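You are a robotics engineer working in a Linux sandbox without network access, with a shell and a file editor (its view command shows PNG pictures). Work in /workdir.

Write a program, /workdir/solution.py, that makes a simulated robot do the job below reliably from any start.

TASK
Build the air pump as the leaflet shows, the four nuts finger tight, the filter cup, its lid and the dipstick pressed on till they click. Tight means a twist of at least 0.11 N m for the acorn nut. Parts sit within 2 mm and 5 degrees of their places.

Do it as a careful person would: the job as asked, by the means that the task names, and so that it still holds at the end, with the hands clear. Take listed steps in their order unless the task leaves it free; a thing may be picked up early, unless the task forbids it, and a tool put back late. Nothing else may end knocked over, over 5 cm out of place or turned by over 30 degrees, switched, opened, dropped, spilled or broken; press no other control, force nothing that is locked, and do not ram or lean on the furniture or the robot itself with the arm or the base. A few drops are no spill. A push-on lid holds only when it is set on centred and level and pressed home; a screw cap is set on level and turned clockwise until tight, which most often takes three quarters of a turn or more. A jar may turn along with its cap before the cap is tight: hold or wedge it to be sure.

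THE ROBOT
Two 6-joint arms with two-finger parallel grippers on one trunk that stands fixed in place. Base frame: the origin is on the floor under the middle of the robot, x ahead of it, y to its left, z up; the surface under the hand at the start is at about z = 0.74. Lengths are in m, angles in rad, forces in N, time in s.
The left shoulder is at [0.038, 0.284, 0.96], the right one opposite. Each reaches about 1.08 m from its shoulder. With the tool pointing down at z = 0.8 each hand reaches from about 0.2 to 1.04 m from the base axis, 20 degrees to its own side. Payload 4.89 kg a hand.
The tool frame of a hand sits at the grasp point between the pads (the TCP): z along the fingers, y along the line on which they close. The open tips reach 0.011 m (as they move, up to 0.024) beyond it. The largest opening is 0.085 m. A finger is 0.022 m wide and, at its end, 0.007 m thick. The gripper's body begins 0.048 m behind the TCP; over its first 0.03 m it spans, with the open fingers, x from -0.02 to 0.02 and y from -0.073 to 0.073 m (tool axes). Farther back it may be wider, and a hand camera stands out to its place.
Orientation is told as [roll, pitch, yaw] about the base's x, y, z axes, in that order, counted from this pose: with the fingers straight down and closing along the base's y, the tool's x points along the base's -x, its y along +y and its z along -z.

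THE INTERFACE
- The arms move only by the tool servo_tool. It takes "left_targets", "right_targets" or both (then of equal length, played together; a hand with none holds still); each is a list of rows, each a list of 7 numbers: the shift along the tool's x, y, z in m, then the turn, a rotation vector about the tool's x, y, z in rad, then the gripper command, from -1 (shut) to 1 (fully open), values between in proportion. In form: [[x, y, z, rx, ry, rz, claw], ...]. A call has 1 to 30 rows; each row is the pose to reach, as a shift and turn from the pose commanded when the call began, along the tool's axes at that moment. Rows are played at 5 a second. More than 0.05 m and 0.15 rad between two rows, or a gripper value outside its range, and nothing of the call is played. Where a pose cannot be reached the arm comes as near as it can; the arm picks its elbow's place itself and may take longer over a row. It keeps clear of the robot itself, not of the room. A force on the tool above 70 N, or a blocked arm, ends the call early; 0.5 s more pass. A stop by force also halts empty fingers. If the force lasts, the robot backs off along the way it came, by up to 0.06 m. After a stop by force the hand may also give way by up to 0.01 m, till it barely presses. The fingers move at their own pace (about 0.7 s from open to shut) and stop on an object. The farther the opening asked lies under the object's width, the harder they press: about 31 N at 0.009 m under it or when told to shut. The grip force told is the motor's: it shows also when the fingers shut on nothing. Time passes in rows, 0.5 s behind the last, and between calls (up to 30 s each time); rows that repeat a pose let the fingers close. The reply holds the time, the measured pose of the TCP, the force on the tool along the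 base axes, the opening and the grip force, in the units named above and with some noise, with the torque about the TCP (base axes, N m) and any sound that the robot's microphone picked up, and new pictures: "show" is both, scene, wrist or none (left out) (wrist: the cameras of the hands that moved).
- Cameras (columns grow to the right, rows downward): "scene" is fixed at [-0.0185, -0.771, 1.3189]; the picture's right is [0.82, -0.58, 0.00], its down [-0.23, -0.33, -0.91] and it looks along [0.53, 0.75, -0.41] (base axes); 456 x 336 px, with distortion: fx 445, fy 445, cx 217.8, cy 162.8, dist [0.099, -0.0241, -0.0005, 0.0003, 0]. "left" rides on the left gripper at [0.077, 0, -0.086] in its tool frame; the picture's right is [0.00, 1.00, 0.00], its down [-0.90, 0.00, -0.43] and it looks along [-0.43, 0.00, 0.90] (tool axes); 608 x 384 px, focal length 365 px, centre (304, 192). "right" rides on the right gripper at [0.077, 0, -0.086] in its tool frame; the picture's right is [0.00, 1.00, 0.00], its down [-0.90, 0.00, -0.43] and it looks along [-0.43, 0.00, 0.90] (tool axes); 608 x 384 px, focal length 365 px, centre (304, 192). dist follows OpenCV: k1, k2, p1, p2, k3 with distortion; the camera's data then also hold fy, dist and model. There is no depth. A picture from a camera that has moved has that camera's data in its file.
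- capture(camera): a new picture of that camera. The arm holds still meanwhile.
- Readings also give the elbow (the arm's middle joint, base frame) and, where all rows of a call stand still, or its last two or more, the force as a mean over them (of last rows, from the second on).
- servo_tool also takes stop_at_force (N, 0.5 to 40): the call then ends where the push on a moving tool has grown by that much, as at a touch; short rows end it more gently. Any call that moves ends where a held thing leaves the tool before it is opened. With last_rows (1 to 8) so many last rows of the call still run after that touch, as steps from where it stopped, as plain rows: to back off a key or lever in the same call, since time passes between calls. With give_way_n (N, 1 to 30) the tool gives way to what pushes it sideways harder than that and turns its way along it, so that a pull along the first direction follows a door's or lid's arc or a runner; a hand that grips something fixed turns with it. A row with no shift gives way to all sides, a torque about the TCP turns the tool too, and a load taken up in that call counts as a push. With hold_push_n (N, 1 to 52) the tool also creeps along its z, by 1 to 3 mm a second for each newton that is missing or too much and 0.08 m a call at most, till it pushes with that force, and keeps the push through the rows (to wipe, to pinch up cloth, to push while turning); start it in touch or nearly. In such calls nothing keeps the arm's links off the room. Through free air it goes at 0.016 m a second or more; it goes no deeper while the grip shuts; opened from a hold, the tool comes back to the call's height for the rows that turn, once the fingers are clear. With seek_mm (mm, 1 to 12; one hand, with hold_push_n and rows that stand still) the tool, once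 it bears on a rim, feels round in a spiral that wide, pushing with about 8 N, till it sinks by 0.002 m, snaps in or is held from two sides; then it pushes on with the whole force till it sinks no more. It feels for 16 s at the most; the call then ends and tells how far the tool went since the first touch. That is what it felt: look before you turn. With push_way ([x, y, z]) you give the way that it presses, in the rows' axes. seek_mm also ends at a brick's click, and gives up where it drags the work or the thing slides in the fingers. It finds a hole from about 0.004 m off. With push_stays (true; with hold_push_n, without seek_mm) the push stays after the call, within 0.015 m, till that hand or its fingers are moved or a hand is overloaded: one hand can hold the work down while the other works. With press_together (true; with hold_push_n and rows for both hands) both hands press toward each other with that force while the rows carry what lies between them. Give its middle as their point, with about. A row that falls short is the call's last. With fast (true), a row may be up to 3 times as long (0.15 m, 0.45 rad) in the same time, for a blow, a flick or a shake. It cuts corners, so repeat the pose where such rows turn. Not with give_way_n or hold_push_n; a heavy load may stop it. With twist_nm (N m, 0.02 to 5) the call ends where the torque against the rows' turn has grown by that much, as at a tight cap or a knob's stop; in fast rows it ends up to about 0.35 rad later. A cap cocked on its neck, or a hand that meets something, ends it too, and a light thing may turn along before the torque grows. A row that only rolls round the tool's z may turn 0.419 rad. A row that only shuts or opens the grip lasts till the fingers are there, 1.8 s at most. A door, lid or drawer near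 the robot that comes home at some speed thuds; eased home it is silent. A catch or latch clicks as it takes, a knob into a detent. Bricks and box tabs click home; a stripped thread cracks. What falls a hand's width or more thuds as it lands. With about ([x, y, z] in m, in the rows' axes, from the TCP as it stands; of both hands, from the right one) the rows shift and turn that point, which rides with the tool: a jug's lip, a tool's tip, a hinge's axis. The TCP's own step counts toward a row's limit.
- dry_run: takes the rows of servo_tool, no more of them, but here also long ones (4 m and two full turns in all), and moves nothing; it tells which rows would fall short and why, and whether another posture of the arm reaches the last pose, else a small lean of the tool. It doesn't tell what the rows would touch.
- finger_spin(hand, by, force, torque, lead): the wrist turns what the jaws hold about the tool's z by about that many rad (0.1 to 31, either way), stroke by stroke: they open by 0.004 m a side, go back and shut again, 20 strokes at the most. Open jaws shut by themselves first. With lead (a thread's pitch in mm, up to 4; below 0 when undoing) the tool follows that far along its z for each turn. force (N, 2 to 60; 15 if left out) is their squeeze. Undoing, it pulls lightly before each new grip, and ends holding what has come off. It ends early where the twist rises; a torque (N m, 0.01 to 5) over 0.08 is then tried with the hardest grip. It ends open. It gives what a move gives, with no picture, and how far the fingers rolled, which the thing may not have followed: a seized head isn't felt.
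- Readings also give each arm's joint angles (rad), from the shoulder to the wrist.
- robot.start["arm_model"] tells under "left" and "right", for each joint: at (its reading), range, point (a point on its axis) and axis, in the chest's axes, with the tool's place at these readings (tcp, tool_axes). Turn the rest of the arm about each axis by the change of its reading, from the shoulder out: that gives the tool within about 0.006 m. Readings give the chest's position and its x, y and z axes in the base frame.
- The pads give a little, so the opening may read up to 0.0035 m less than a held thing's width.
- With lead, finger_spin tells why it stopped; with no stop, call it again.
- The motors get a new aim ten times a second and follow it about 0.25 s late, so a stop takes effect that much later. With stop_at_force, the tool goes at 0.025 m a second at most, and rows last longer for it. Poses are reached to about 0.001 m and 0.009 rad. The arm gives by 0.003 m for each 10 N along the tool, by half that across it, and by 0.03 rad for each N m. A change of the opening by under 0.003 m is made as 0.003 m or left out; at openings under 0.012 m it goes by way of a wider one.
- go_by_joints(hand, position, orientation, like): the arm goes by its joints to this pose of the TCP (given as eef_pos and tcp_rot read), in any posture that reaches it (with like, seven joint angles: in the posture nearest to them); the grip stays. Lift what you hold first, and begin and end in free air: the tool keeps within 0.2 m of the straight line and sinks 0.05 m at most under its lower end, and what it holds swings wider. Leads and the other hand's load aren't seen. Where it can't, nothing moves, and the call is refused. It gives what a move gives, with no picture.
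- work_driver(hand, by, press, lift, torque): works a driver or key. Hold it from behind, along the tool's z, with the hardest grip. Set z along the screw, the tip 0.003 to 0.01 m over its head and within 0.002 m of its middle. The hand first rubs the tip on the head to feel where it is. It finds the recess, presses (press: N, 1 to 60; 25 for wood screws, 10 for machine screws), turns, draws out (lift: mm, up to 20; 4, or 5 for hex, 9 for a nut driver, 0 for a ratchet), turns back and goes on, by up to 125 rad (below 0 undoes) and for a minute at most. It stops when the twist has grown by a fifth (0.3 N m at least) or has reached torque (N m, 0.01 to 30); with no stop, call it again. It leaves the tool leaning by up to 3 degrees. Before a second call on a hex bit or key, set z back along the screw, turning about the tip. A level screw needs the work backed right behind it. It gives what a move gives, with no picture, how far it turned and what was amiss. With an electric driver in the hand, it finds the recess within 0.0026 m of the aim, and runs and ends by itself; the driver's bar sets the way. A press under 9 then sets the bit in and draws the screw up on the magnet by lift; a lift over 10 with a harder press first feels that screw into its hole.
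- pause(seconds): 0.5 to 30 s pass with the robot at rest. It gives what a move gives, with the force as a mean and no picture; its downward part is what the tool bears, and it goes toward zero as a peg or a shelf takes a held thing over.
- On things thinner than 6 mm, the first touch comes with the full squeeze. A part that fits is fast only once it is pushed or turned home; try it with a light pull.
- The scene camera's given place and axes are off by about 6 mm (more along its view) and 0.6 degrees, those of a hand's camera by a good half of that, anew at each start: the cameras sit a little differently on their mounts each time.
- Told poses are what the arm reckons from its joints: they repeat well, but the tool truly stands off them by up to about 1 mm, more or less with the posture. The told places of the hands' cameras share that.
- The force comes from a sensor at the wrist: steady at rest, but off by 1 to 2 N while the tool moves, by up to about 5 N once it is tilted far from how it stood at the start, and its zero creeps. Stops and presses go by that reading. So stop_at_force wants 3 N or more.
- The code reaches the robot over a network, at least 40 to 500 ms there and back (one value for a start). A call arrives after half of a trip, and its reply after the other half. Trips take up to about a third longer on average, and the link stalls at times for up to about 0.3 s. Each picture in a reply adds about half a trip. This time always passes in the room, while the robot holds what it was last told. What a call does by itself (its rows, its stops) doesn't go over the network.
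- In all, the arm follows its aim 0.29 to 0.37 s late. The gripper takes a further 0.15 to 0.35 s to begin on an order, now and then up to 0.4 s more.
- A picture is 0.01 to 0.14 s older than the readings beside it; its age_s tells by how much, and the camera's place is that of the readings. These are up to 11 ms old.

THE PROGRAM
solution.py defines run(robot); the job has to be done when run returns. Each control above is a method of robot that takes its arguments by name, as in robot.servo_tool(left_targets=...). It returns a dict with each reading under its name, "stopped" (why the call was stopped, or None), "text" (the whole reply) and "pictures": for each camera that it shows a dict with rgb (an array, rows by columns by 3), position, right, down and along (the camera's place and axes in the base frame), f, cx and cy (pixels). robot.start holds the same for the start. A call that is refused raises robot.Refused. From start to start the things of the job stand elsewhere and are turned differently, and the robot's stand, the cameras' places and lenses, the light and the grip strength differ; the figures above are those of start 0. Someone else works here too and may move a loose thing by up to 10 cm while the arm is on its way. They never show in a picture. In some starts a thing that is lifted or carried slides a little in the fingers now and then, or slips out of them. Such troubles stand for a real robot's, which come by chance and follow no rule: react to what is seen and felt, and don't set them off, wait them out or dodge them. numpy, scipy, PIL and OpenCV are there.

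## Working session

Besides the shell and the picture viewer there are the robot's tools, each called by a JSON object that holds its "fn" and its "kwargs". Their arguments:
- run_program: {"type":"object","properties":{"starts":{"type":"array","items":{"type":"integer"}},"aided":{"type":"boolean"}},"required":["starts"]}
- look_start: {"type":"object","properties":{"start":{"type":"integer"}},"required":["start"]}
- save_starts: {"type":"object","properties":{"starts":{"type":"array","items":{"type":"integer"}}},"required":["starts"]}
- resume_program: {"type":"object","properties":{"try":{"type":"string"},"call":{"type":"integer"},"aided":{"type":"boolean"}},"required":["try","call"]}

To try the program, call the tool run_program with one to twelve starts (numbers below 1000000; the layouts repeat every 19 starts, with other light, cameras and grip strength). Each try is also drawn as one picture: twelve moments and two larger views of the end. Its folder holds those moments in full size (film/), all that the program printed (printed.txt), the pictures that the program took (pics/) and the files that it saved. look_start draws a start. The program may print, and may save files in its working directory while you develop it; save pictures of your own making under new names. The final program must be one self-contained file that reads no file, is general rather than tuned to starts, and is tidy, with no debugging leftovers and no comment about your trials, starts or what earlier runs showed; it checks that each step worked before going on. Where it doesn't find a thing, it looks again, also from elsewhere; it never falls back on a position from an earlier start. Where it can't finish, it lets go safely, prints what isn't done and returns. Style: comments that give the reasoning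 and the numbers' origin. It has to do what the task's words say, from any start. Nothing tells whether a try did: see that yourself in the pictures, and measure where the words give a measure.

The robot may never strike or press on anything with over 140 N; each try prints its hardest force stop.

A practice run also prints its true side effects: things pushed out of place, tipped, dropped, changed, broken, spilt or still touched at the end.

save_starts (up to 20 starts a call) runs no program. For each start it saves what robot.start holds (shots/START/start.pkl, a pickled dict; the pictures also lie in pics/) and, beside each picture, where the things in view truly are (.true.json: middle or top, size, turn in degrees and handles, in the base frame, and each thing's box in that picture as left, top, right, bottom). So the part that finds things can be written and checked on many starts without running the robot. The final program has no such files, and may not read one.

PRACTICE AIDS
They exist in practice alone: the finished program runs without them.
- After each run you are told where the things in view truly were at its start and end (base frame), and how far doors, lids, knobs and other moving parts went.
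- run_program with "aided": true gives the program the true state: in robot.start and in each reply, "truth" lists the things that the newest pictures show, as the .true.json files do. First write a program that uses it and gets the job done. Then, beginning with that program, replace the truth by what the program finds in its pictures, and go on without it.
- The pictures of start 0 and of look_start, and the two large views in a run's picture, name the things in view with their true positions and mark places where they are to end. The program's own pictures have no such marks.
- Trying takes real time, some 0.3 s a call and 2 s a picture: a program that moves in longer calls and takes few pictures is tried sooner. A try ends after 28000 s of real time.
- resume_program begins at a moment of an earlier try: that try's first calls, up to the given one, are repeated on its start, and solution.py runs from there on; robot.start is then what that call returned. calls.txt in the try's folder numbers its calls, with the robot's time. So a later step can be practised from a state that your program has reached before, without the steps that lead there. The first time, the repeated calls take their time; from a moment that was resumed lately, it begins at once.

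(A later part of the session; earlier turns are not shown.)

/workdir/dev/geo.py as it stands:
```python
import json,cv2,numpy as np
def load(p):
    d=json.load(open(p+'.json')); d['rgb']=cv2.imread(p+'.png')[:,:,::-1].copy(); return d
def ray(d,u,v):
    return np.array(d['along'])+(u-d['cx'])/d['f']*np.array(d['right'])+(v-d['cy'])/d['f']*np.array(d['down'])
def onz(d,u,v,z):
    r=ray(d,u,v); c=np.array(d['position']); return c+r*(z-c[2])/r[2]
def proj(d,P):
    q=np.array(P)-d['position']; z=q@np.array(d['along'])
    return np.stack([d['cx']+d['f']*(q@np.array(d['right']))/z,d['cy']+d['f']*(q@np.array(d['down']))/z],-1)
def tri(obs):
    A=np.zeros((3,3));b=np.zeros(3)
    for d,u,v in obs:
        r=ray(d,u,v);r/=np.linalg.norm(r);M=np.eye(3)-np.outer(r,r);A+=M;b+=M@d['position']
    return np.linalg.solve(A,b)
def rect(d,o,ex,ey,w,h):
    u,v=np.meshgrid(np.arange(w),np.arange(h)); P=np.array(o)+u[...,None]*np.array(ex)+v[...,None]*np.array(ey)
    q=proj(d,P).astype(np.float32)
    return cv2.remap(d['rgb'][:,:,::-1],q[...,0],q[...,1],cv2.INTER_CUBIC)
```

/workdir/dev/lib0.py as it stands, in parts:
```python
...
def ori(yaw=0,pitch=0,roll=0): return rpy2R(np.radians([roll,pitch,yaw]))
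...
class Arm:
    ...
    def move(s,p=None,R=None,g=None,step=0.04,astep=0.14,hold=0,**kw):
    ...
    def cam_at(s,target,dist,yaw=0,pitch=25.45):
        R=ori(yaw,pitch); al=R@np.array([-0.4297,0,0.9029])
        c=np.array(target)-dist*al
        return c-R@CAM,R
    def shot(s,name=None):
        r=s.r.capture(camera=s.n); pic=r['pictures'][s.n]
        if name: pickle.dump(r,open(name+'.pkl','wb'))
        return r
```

View /workdir/v/a.png

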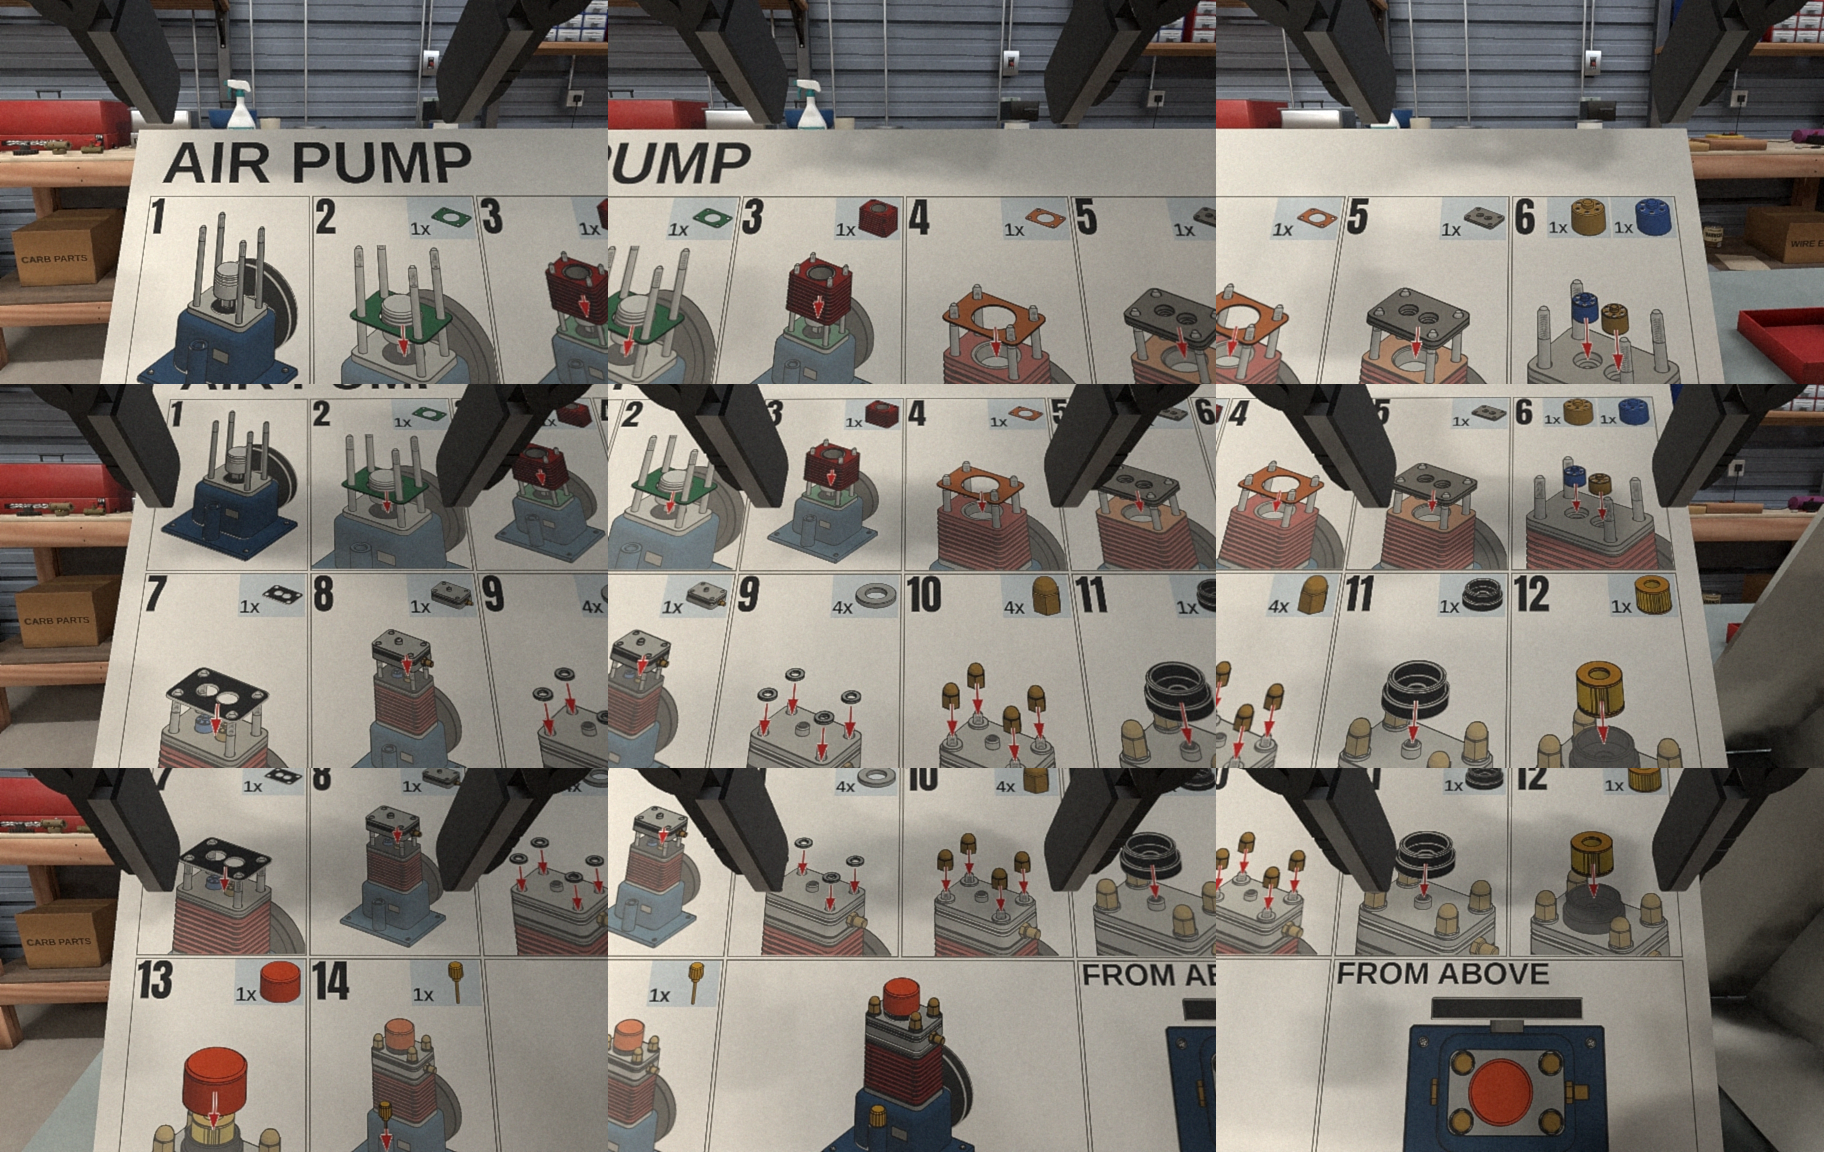

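```bash
cd /workdir
python3 -c "
import json,glob,pickle,collections
S=collections.defaultdict(list)
for i in range(19):
    d=json.load(open(f'shots/{i}/pics/000_left.true.json'))
    for t in d['things']: S[t['name']].append((i,t))
import numpy as np
for n,l in S.items():
    c=np.array([t['centre'] for i,t in l]); print(n,len(l),c.min(0),c.max(0),set(tuple(t['size']) for i,t in l),collections.Counter(t['tilt'] for i,t in l))
    if 'nut' not in n and 'washer' not in n and 'valve' not in n.split()[-1] and 'element' not in n: print('   ',[int(t['yaw']) for i,t in l])
for i in range(19):
    s=pickle.load(open(f'shots/{i}/start.pkl','rb')); print(i,s['left_eef_pos'],s['right_eef_pos'],s['chest position'],s['pictures']['left']['f'],s['pictures']['right']['f'],s['pictures']['left']['rgb'].shape, s['pictures']['scene']['rgb'].shape)
"

```

```text
base gasket 19 [0.476 0.129 0.762] [0.83  0.427 0.762] {(0.082, 0.058, 0.002)} Counter({0: 19})
    [-86, -87, -89, -89, -86, -90, -90, -94, -94, -99, -84, -100, -90, -90, -91, -94, -95, -90, -99]
copper gasket 19 [0.379 0.237 0.76 ] [0.735 0.542 0.762] {(0.082, 0.058, 0.002)} Counter({0: 17, 21: 2})
    [-87, -92, -86, -79, -85, -90, -93, -90, -94, -87, -92, -74, -90, -90, -95, -90, -106, -89, -93]
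head gasket 19 [0.468 0.242 0.762] [0.836 0.535 0.762] {(0.082, 0.058, 0.002)} Counter({0: 19})
    [-83, -90, -90, -87, -86, -92, -90, -90, -87, -90, -90, -90, -94, -89, -91, -84, -85, -90, -89]
valve plate 19 [0.385 0.127 0.764] [0.746 0.437 0.765] {(0.082, 0.058, 0.008)} Counter({0: 16, 21: 2, 23: 1})
    [-90, -87, -85, -95, -95, -87, -97, -90, -90, -90, -85, -90, -76, -85, -92, -73, -91, -87, -86]
finned cylinder 19 [ 0.291 -0.106  0.77 ] [0.683 0.276 0.77 ] {(0.082, 0.058, 0.06)} Counter({0: 19})
    [-92, 1, 91, -155, -115, -171, -74, 44, 100, 113, -99, 135, -97, -107, -10, -93, -33, 100, 119]
intake valve 19 [ 0.272 -0.331  0.748] [0.702 0.275 0.748] {(0.017, 0.017, 0.016)} Counter({0: 19})
outlet valve 18 [ 0.241 -0.365  0.748] [0.782 0.347 0.748] {(0.017, 0.017, 0.016)} Counter({0: 18})
cylinder head 18 [ 0.284 -0.019  0.756] [0.668 0.655 0.756] {(0.099, 0.058, 0.033)} Counter({0: 18})
    [-108, -165, 156, -112, -45, -55, -122, 84, 67, 177, 162, -88, 36, -87, -124, 119, 105, 164]
stud washer 75 [ 0.485 -0.315  0.75 ] [0.835 0.085 0.76 ] {(0.017, 0.017, 0.002)} Counter({0: 75})
filter element 18 [ 0.39  -0.492  0.751] [0.886 0.19  0.751] {(0.03, 0.03, 0.023)} Counter({0: 18})
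acorn nut 59 [ 0.247 -0.408  0.747] [0.882 0.323 0.747] {(0.016, 0.014, 0.02)} Counter({90: 59})
filter cup 1 [ 0.525 -0.41   0.749] [ 0.525 -0.41   0.749] {(0.043, 0.043, 0.019)} Counter({0: 1})
    [159]
filter lid 1 [ 0.295 -0.162  0.754] [ 0.295 -0.162  0.754] {(0.045, 0.045, 0.029)} Counter({0: 1})
    [-169]
0 [0.5739, 0.2023, 1.0962] [0.532, -0.2766, 1.1033] [-0.0, 0.0001, 0.9601] 364.8 364.8 (384, 608, 3) (336, 456, 3)
1 [0.5493, 0.1136, 1.1247] [0.5626, -0.3067, 1.1775] [-0.0001, 0.0002, 0.96] 364.8 364.8 (384, 608, 3) (336, 456, 3)
2 [0.5506, 0.1066, 1.0817] [0.4733, -0.2998, 1.1332] [-0.0001, 0.0001, 0.96] 364.8 364.8 (384, 608, 3) (336, 456, 3)
3 [0.5343, 0.1697, 1.0922] [0.6042, -0.3651, 1.1779] [-0.0, -0.0, 0.9599] 364.8 364.8 (384, 608, 3) (336, 456, 3)
4 [0.5261, 0.1938, 1.0809] [0.5597, -0.298, 1.0762] [-0.0, -0.0, 0.96] 364.8 364.8 (384, 608, 3) (336, 456, 3)
5 [0.6896, 0.381, 1.0687] [0.5383, -0.1555, 1.1349] [0.0, -0.0001, 0.9601] 364.8 364.8 (384, 608, 3) (336, 456, 3)
6 [0.5228, 0.2019, 1.0961] [0.6481, -0.3395, 1.0703] [-0.0, -0.0, 0.96] 364.8 364.8 (384, 608, 3) (336, 456, 3)
7 [0.6338, 0.2156, 1.107] [0.5769, -0.1802, 1.1502] [0.0, 0.0002, 0.9599] 364.8 364.8 (384, 608, 3) (336, 456, 3)
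8 [0.5212, 0.2062, 1.1732] [0.6007, -0.2245, 1.0734] [-0.0002, 0.0001, 0.9601] 364.8 364.8 (384, 608, 3) (336, 456, 3)
9 [0.5544, 0.0785, 1.1036] [0.5844, -0.4674, 1.1297] [-0.0001, -0.0, 0.9601] 364.8 364.8 (384, 608, 3) (336, 456, 3)
10 [0.6196, 0.3513, 1.0898] [0.5241, -0.1983, 1.0813] [-0.0002, -0.0001, 0.96] 364.8 364.8 (384, 608, 3) (336, 456, 3)
11 [0.5315, 0.1795, 1.0781] [0.5218, -0.2049, 1.1375] [0.0, 0.0, 0.9599] 364.8 364.8 (384, 608, 3) (336, 456, 3)
12 [0.613, 0.3815, 1.0725] [0.543, -0.1393, 1.1269] [-0.0, 0.0001, 0.9601] 364.8 364.8 (384, 608, 3) (336, 456, 3)
13 [0.4639, 0.0986, 1.1735] [0.6475, -0.3015, 1.0846] [-0.0001, 0.0001, 0.96] 364.8 364.8 (384, 608, 3) (336, 456, 3)
14 [0.6518, 0.2019, 1.0719] [0.5427, -0.3574, 1.092] [0.0001, 0.0001, 0.96] 364.8 364.8 (384, 608, 3) (336, 456, 3)
15 [0.5454, 0.1288, 1.1391] [0.5122, -0.3273, 1.1114] [-0.0, -0.0001, 0.96] 364.8 364.8 (384, 608, 3) (336, 456, 3)
16 [0.6593, 0.3523, 1.0957] [0.57, -0.2166, 1.1585] [-0.0001, 0.0002, 0.96] 364.8 364.8 (384, 608, 3) (336, 456, 3)
17 [0.5413, 0.1459, 1.0781] [0.5169, -0.2988, 1.1095] [-0.0001, 0.0001, 0.9599] 364.8 364.8 (384, 608, 3) (336, 456, 3)
18 [0.5853, 0.2583, 1.1105] [0.544, -0.1345, 1.1028] [-0.0, 0.0002, 0.9601] 364.8 364.8 (384, 608, 3) (336, 456, 3)
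```

```bash
cd /workdir; python3 -c "
import cv2,numpy as np
ims=[cv2.imread(f'shots/{i}/pics/000_left.png')[::-1,::-1] for i in range(1,10)]
cv2.imwrite('v/a.png',np.vstack([np.hstack(ims[i*3:i*3+3]) for i in range(3)]))
"
```

```text
(no output)
```

View /workdir/v/a.png

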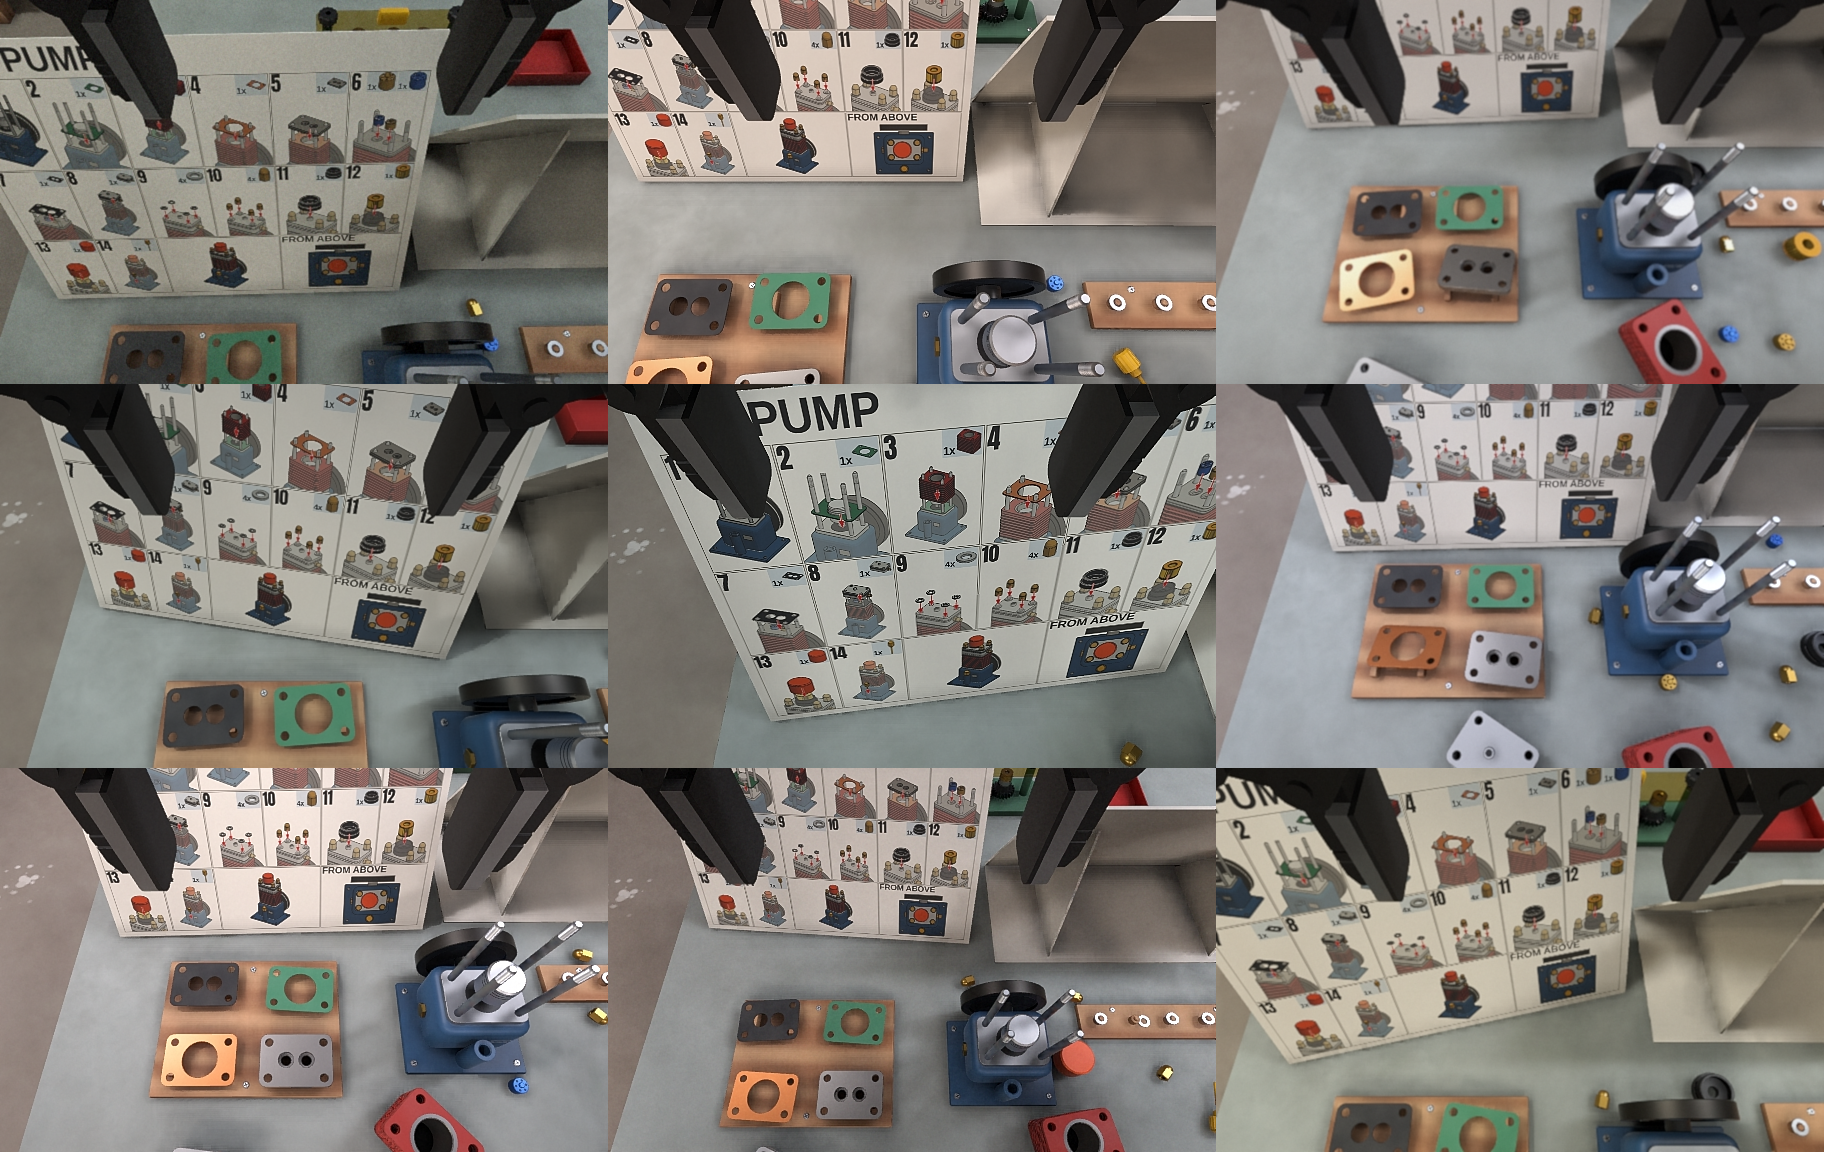

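```bash
cd /workdir; cat dev/lib0.py - > solution.py <<'EOF'
def run(robot):
    L=Arm(robot,'left'); Rr=Arm(robot,'right')
    Rr.move([0.45,-0.45,1.1])
    def v(A,t,d,yaw,pt,roll=0):
        p,R=A.cam_at(t,d,yaw,pt); r=A.move(p,R,hold=1); print(np.round(p,3),r[A.n+'_eef_pos'],r[A.n+'_tcp_rot']); A.shot()
    v(L,(0.535,0.08,0.9),0.22,0,25)
    v(L,(0.535,0.08,0.87),0.24,0,-10)
    v(L,(0.535,0.08,0.85),0.24,0,-35)
    L.move([0.45,0.2,1.05],ori(-45,0))
    v(L,(0.535,0.08,0.86),0.24,-90,-30)
    L.move([0.5,0.3,1.05],ori(-90,0))
    v(L,(0.54,0.33,0.76),0.17,-90,-25)
    v(L,(0.54,0.33,0.76),0.17,0,-25)
    v(L,(0.54,0.33,0.76),0.2,0,20)
    v(L,(0.373,0.382,0.76),0.17,0,10)
    L.move([0.37,0.3,0.95])
    v(L,(0.373,0.382,0.76),0.17,90,-20)
    L.move([0.37,0.2,0.98],ori(0,0))
    v(L,(0.364,0.103,0.79),0.17,0,10)
    L.move([0.4,0.4,1.05],ori(0,0))
    v(Rr,(0.585,-0.17,0.76),0.18,0,-20)
    v(Rr,(0.585,-0.27,0.76),0.17,0,-10)
    v(Rr,(0.47,-0.17,0.75),0.15,0,0)
    v(Rr,(0.46,-0.03,0.75),0.16,30,-10)
EOF
```

```text
(no output)
```

{"fn": "run_program", "kwargs": {"starts": [0], "aided": true}}

```text
start 0: the program ran to its end; ended at 47 s after 34 calls; force stops 0; side effects: none; picture: runs/004_start0/film.png
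truly, at the start (base frame, m): base gasket middle [0.583, 0.282, 0.762], turned -86.0 degrees; copper gasket middle [0.479, 0.388, 0.762], turned -87.0 degrees; head gasket middle [0.568, 0.389, 0.762], turned -83.0 degrees; valve plate middle [0.501, 0.28, 0.765], turned -90.0 degrees; finned cylinder middle [0.364, 0.103, 0.77], turned -92.0 degrees; intake valve middle [0.638, -0.217, 0.748], turned 170.0 degrees; outlet valve middle [0.432, 0.087, 0.748], turned 65.0 degrees; cylinder head middle [0.373, 0.382, 0.756], turned -108.0 degrees; stud washer middle [0.585, -0.065, 0.76], turned -90.0 degrees; stud washer middle [0.585, -0.115, 0.76], turned -90.0 degrees; stud washer middle [0.585, -0.165, 0.76], turned -90.0 degrees; stud washer middle [0.585, -0.215, 0.76], turned -90.0 degrees; filter element middle [0.553, -0.35, 0.751], turned 110.0 degrees; acorn nut middle [0.46, 0.045, 0.747], turned -16.0 degrees; acorn nut middle [0.538, 0.183, 0.747], turned 19.0 degrees; acorn nut middle [0.623, -0.317, 0.747], turned -53.0 degrees
truly, at the end (base frame, m): base gasket middle [0.583, 0.282, 0.762], turned -86.0 degrees; copper gasket middle [0.479, 0.388, 0.762], turned -87.0 degrees; valve plate middle [0.501, 0.28, 0.765], turned -90.0 degrees; finned cylinder middle [0.364, 0.103, 0.77], turned -92.0 degrees; outlet valve middle [0.432, 0.087, 0.748], turned 65.0 degrees; cylinder head middle [0.373, 0.382, 0.756], turned -108.0 degrees; stud washer middle [0.585, -0.115, 0.76], turned -90.0 degrees; stud washer middle [0.585, -0.165, 0.76], turned -90.0 degrees; stud washer middle [0.585, -0.215, 0.76], turned -90.0 degrees; filter element middle [0.553, -0.35, 0.751], turned 110.0 degrees; acorn nut middle [0.46, 0.045, 0.747], turned -16.0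 degrees; acorn nut middle [0.623, -0.317, 0.747], turned -53.0 degrees; acorn nut middle [0.467, -0.058, 0.747], turned 95.0 degrees; filter cup middle [0.468, -0.19, 0.749], turned 121.0 degrees; filter lid middle [0.528, -0.029, 0.754], turned -174.0 degrees; oil dipstick middle [0.412, -0.037, 0.75], turned 64.0 degrees
[0.567 0.08  1.009] [0.5661, 0.0803, 1.0094] [-0.004, 0.433, -0.003]
[0.487 0.08  0.994] [0.4859, 0.0804, 0.9942] [-0.002, -0.176, -0.002]
[0.439 0.08  0.942] [0.4382, 0.0804, 0.9426] [-0.002, -0.609, -0.001]
[0.535 0.168 0.96 ] [0.5348, 0.1681, 0.9605] [0.002, -0.526, -1.574]
[0.54  0.355 0.823] [0.5399, 0.355, 0.823] [0.001, -0.436, -1.569]
[0.515 0.33  0.823] [0.515, 0.33, 0.8234] [-0.002, -0.435, -0.002]
[0.564 0.33  0.852] [0.5643, 0.3301, 0.8523] [0.0, 0.352, -0.003]
[0.389 0.382 0.826] [0.3884, 0.3823, 0.8256] [-0.003, 0.173, -0.002]
[0.373 0.363 0.825] [0.3733, 0.3627, 0.8247] [-0.004, -0.351, 1.573]
[0.38  0.103 0.856] [0.3792, 0.1032, 0.8555] [0.002, 0.174, -0.002]
[ 0.559 -0.17   0.832] [0.558, -0.1696, 0.8314] [0.0, -0.351, -0.002]
[ 0.577 -0.27   0.827] [0.577, -0.2697, 0.8272] [0.002, -0.178, 0.0]
[ 0.483 -0.17   0.799] [0.4831, -0.1696, 0.7995] [0.0, -0.002, -0.002]
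[ 0.458 -0.031  0.809] [0.4581, -0.0302, 0.809] [-0.003, -0.176, 0.527]
```

```bash
cd /workdir; cat > dev/mont.py <<'EOF'
import sys,cv2,numpy as np
# usage: mont.py cols scale files...
cols=int(sys.argv[1]); sc=float(sys.argv[2]); fs=sys.argv[3:]
ims=[]
for f in fs:
    im=cv2.imread(f); im=cv2.resize(im,(int(608*sc),int(384*sc)),interpolation=cv2.INTER_CUBIC if sc>1 else cv2.INTER_AREA)
    cv2.putText(im,f.split('/')[-1][:-4],(3,14),0,0.5,(0,255,255),1); ims.append(im)
while len(ims)%cols: ims.append(ims[0]*0)
cv2.imwrite('/workdir/v/a.png',np.vstack([np.hstack(ims[i:i+cols]) for i in range(0,len(ims),cols)]))
EOF
F=($(ls runs/004_start0/pics/*.png | grep -v 000_)); python3 dev/mont.py 2 1.5 ${F[@]:0:4}; cp v/a.png v/b.png;  python3 dev/mont.py 3 1 ${F[@]:4:10}
```

```text
(no output)
```

View /workdir/v/b.png

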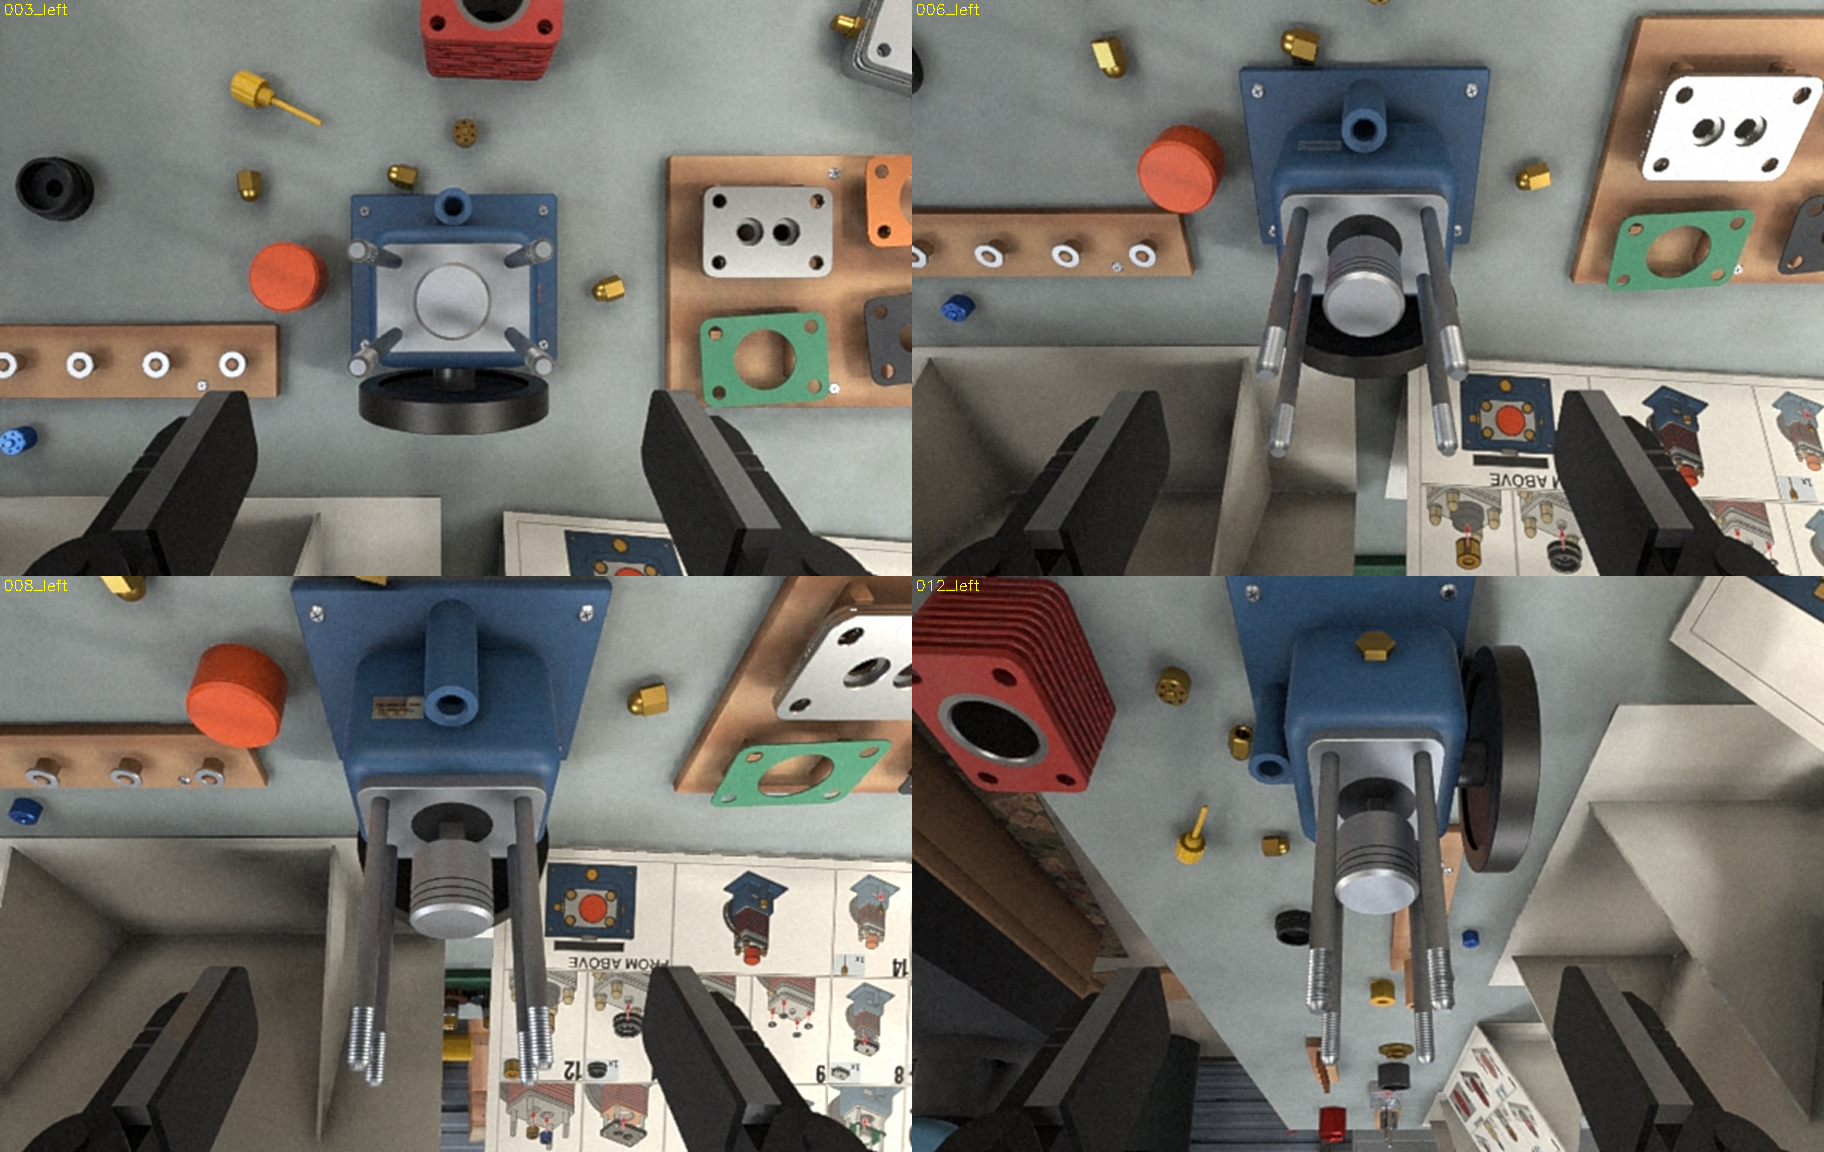

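View /workdir/v/a.png

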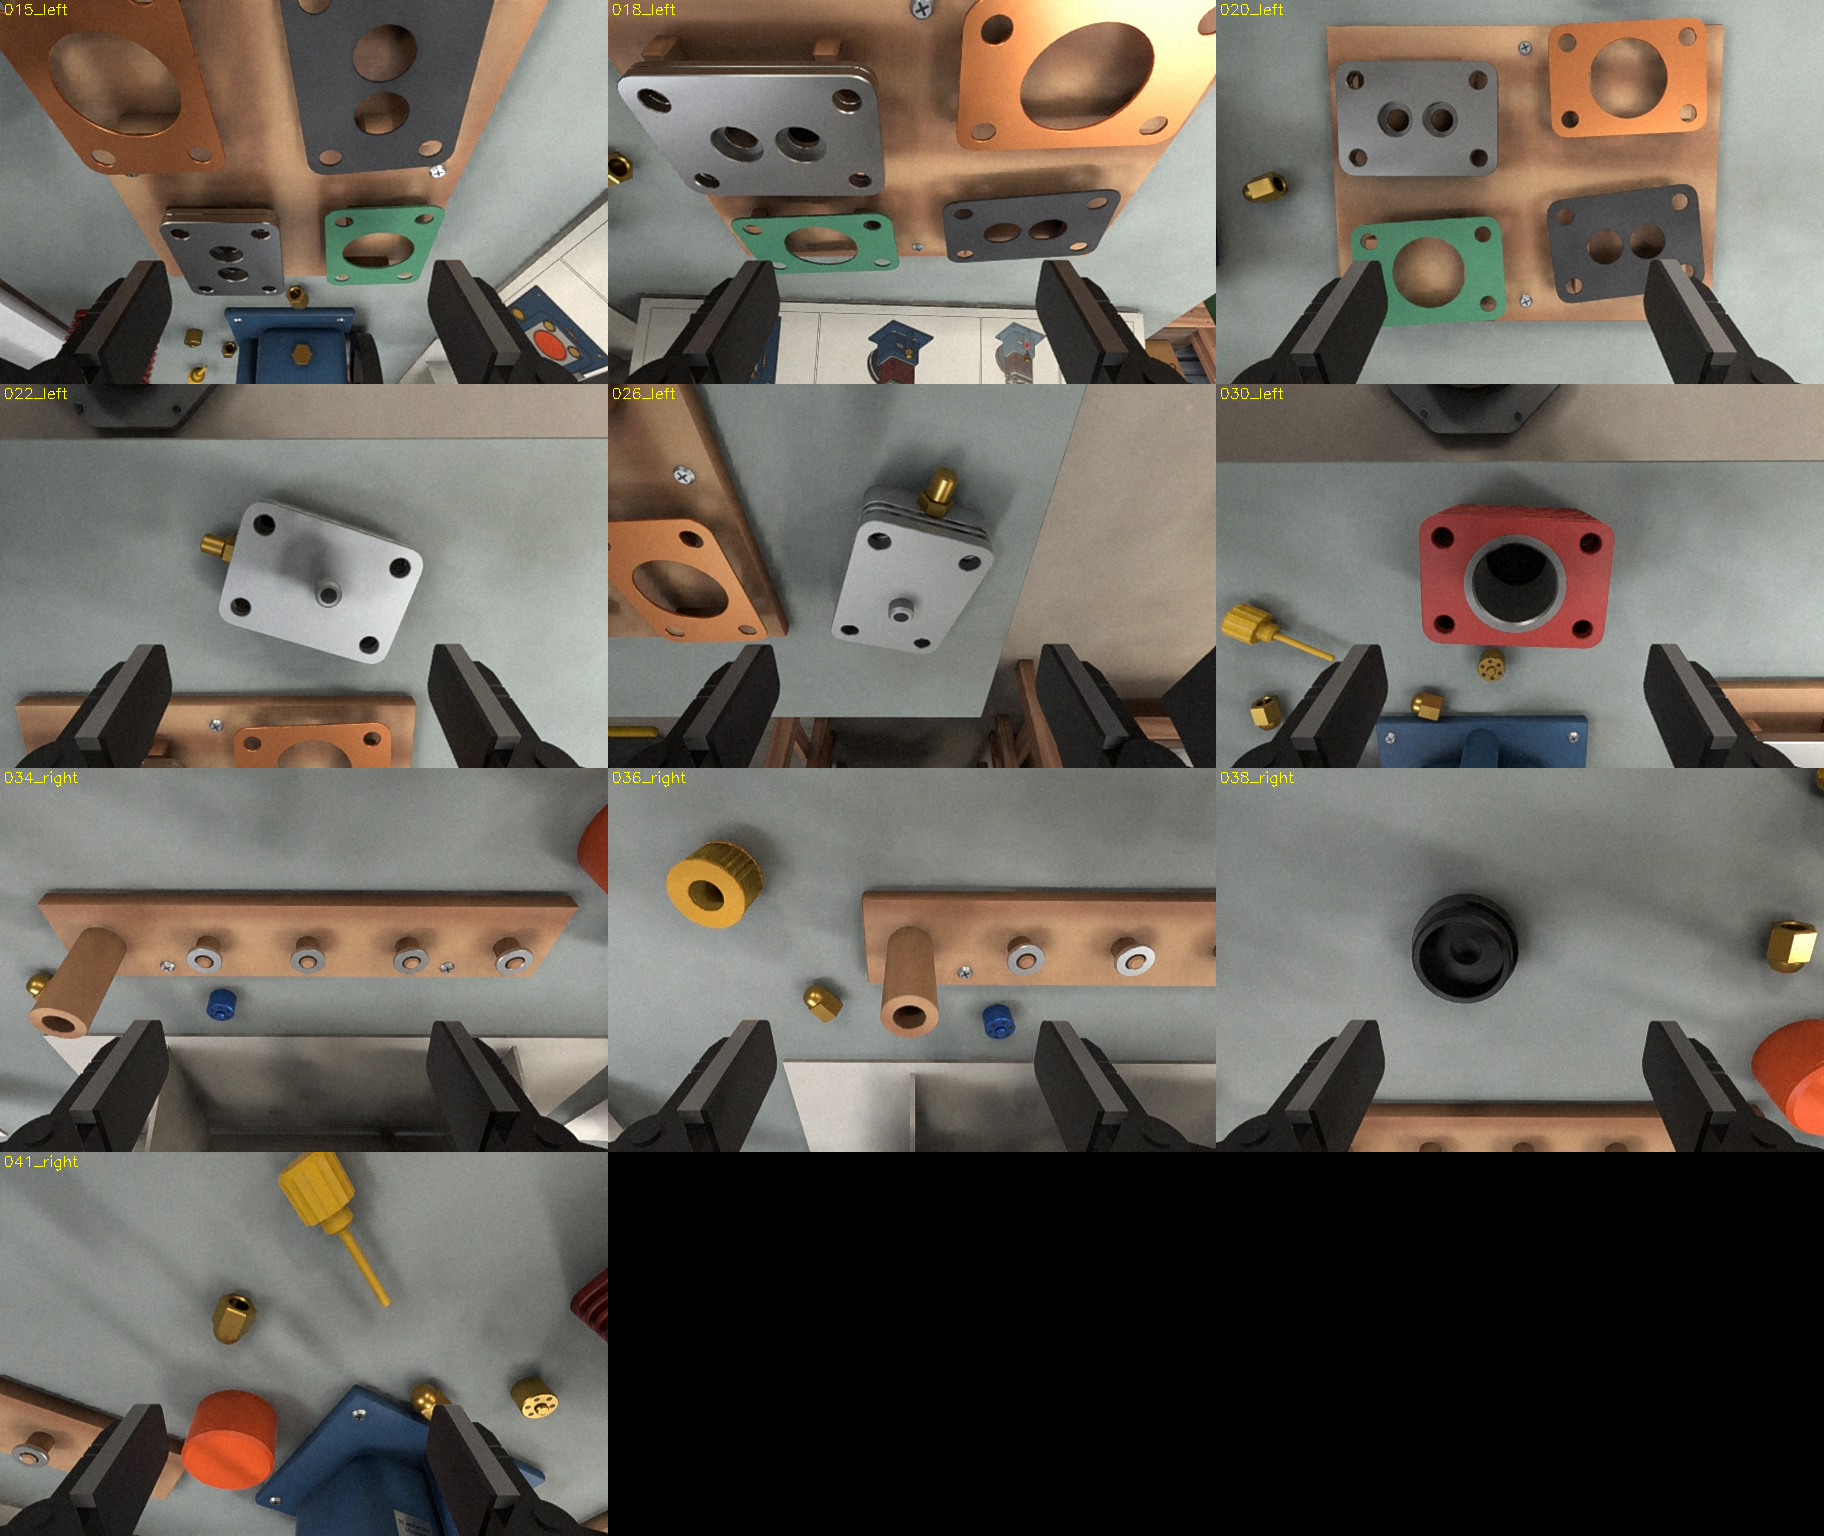

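```bash
cd /workdir
python3 -c "
import json,numpy as np
for i in range(19):
    d=json.load(open(f'shots/{i}/pics/000_left.true.json'))
    w=[t['centre'] for t in d['things'] if 'washer' in t['name']]
    print(i,w,[(t['name'],t['centre'],t['yaw'],t['tilt']) for t in d['things'] if 5<t['tilt']<80])
"
cat dev/lib0.py - > solution.py <<'EOF'
def run(robot):
    L=Arm(robot,'left'); Rr=Arm(robot,'right')
    def v(A,t,d,yaw,pt,roll=0):
        p,R=A.cam_at(t,d,yaw,pt); r=A.move(p,R,hold=1); print(np.round(p,3),r[A.n+'_eef_pos'],r[A.n+'_tcp_rot']); A.shot()
    # the left camera looks at the right gripper
    L.move([0.45,0.3,1.15],ori(-90,-30))
    Rr.move([0.45,-0.15,1.1],ori(0,0))
    v(L,(0.44,-0.15,1.19),0.33,-90,-64.55)
    Rr.move([0.45,-0.15,1.1],ori(90,0),hold=1); L.shot()
    Rr.move(g=0.016,hold=5); L.shot()
    Rr.move([0.45,-0.15,1.1],ori(0,0),hold=1); L.shot()
    v(L,(0.45,-0.15,1.11),0.17,-90,-64.55)
    Rr.move([0.45,-0.15,1.1],ori(90,0),hold=1); L.shot()
    Rr.move([0.4,-0.55,1.1],ori(0,0),g=0.085)
    L.move([0.45,0.2,1.15],ori(0,0))
    v(L,(0.75,0.1,0.85),0.5,0,-10)
    v(L,(0.75,-0.1,0.85),0.5,-30,-10)
    v(L,(0.75,-0.1,0.85),0.5,-70,0)
    v(L,(0.75,0.3,0.85),0.5,30,0)
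    L.move([0.45,0.2,1.15],ori(0,0))
    for yaw in (-90,-45,0,45,90,135):
        v(L,(0.53,0.2,0.76),0.42,yaw,10)
EOF
```

```text
0 [[0.585, -0.065, 0.76], [0.585, -0.115, 0.76], [0.585, -0.165, 0.76], [0.585, -0.215, 0.76]] []
1 [[0.485, -0.165, 0.76], [0.485, -0.215, 0.76], [0.485, -0.265, 0.76], [0.485, -0.315, 0.76]] []
2 [[0.535, -0.115, 0.76], [0.535, -0.165, 0.76], [0.535, -0.215, 0.76], [0.535, -0.265, 0.76]] []
3 [[0.635, -0.115, 0.76], [0.635, -0.165, 0.76], [0.635, -0.215, 0.76], [0.635, -0.265, 0.76]] [('valve plate', [0.554, 0.221, 0.764], -95.0, 21)]
4 [[0.485, -0.165, 0.76], [0.485, -0.215, 0.76], [0.485, -0.265, 0.76], [0.485, -0.315, 0.76]] []
5 [[0.535, -0.065, 0.76], [0.535, -0.115, 0.76], [0.535, -0.165, 0.76], [0.535, -0.215, 0.76]] []
6 [[0.635, -0.115, 0.76], [0.635, -0.165, 0.76], [0.635, -0.215, 0.76], [0.635, -0.265, 0.76]] [('copper gasket', [0.554, 0.334, 0.761], -93.0, 21)]
7 [[0.735, -0.115, 0.76], [0.735, -0.165, 0.76], [0.735, -0.215, 0.76], [0.735, -0.265, 0.76]] []
8 [[0.585, -0.065, 0.76], [0.584, -0.131, 0.75], [0.585, -0.165, 0.76], [0.585, -0.215, 0.76]] []
9 [[0.485, -0.215, 0.76], [0.485, -0.265, 0.76], [0.485, -0.315, 0.76]] []
10 [[0.585, -0.015, 0.76], [0.585, -0.065, 0.76], [0.585, -0.115, 0.76], [0.585, -0.165, 0.76]] []
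11 [[0.485, -0.165, 0.76], [0.486, -0.23, 0.75], [0.485, -0.265, 0.76], [0.485, -0.315, 0.76]] []
12 [[0.835, 0.085, 0.76], [0.835, 0.035, 0.76], [0.835, -0.015, 0.76], [0.835, -0.065, 0.76]] []
13 [[0.635, -0.165, 0.76], [0.635, -0.215, 0.76], [0.635, -0.265, 0.76], [0.635, -0.315, 0.76]] []
14 [[0.485, -0.165, 0.76], [0.485, -0.215, 0.76], [0.485, -0.265, 0.76], [0.485, -0.315, 0.76]] []
15 [[0.535, -0.115, 0.76], [0.535, -0.165, 0.76], [0.535, -0.215, 0.76], [0.535, -0.265, 0.76]] []
16 [[0.535, -0.115, 0.76], [0.535, -0.165, 0.76], [0.535, -0.215, 0.76], [0.535, -0.265, 0.76]] [('valve plate', [0.453, 0.226, 0.764], -91.0, 23)]
17 [[0.635, -0.165, 0.76], [0.635, -0.215, 0.76], [0.635, -0.265, 0.76], [0.635, -0.315, 0.76]] [('copper gasket', [0.554, 0.3, 0.76], -89.0, 21), ('valve plate', [0.555, 0.174, 0.764], -87.0, 21)]
18 [[0.485, -0.065, 0.76], [0.485, -0.115, 0.76], [0.485, -0.165, 0.76], [0.485, -0.215, 0.76]] []
```

{"fn": "run_program", "kwargs": {"starts": [0], "aided": true}}

```text
start 0: the program ran to its end; ended at 57 s after 37 calls; force stops 0; side effects: none; picture: runs/005_start0/film.png
truly, at the start (base frame, m): base gasket middle [0.583, 0.282, 0.762], turned -86.0 degrees; copper gasket middle [0.479, 0.388, 0.762], turned -87.0 degrees; head gasket middle [0.568, 0.389, 0.762], turned -83.0 degrees; valve plate middle [0.501, 0.28, 0.765], turned -90.0 degrees; finned cylinder middle [0.364, 0.103, 0.77], turned -92.0 degrees; intake valve middle [0.638, -0.217, 0.748], turned 170.0 degrees; outlet valve middle [0.432, 0.087, 0.748], turned 65.0 degrees; cylinder head middle [0.373, 0.382, 0.756], turned -108.0 degrees; stud washer middle [0.585, -0.065, 0.76], turned -90.0 degrees; stud washer middle [0.585, -0.115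, 0.76], turned -90.0 degrees; stud washer middle [0.585, -0.165, 0.76], turned -90.0 degrees; stud washer middle [0.585, -0.215, 0.76], turned -90.0 degrees; filter element middle [0.553, -0.35, 0.751], turned 110.0 degrees; acorn nut middle [0.46, 0.045, 0.747], turned -16.0 degrees; acorn nut middle [0.538, 0.183, 0.747], turned 19.0 degrees; acorn nut middle [0.623, -0.317, 0.747], turned -53.0 degrees
truly, at the end (base frame, m): base gasket middle [0.583, 0.282, 0.762], turned -86.0 degrees; copper gasket middle [0.479, 0.388, 0.762], turned -87.0 degrees; head gasket middle [0.568, 0.389, 0.762], turned -83.0 degrees; valve plate middle [0.501, 0.28, 0.765], turned -90.0 degrees; finned cylinder middle [0.364, 0.103, 0.77], turned -92.0 degrees; intake valve middle [0.638, -0.217, 0.748], turned 170.0 degrees; outlet valve middle [0.432, 0.087, 0.748], turned 65.0 degrees; cylinder head middle [0.373, 0.382, 0.756], turned -108.0 degrees; stud washer middle [0.585, -0.115, 0.76], turned -90.0 degrees; stud washer middle [0.585, -0.165, 0.76], turned -90.0 degrees; stud washer middle [0.585, -0.215, 0.76], turned -90.0 degrees; filter element middle [0.553, -0.35, 0.751], turned 110.0 degrees; acorn nut middle [0.46, 0.045, 0.747], turned -16.0 degrees; acorn nut middle [0.538, 0.183, 0.747], turned 19.0 degrees; acorn nut middle [0.623, -0.317, 0.747], turned -53.0 degrees; acorn nut middle [0.467, -0.058, 0.747], turned 95.0 degrees
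[0.44  0.069 1.223] [0.4396, 0.07, 1.2229] [-0.002, -1.127, -1.567]
[ 0.45  -0.091  1.143] [0.4492, -0.0902, 1.1427] [0.0, -1.127, -1.567]
[0.551 0.1   1.186] [0.5505, 0.1001, 1.1859] [0.0, -0.173, 0.002]
[ 0.577 -0.     1.186] [0.577, 0.0, 1.1858] [0.005, -0.178, -0.525]
[0.703 0.03  1.215] [0.7023, 0.03, 1.2158] [0.0, -0.004, -1.224]
[0.631 0.231 1.215] [0.6307, 0.2315, 1.2162] [-0.003, 0.0, 0.52]
[0.53  0.251 1.067] [0.5301, 0.2517, 1.0668] [-0.002, 0.171, -1.575]
[0.494 0.236 1.067] [0.4934, 0.2364, 1.0667] [0.005, 0.173, -0.787]
[0.479 0.2   1.067] [0.4786, 0.2008, 1.067] [0.0, 0.173, 0.0]
[0.494 0.164 1.067] [0.4939, 0.1644, 1.0667] [0.002, 0.171, 0.784]
[0.53  0.149 1.067] [0.5295, 0.1496, 1.0671] [0.002, 0.171, 1.571]
[0.566 0.164 1.067] [0.5662, 0.1638, 1.0669] [-0.002, 0.173, 2.356]
```

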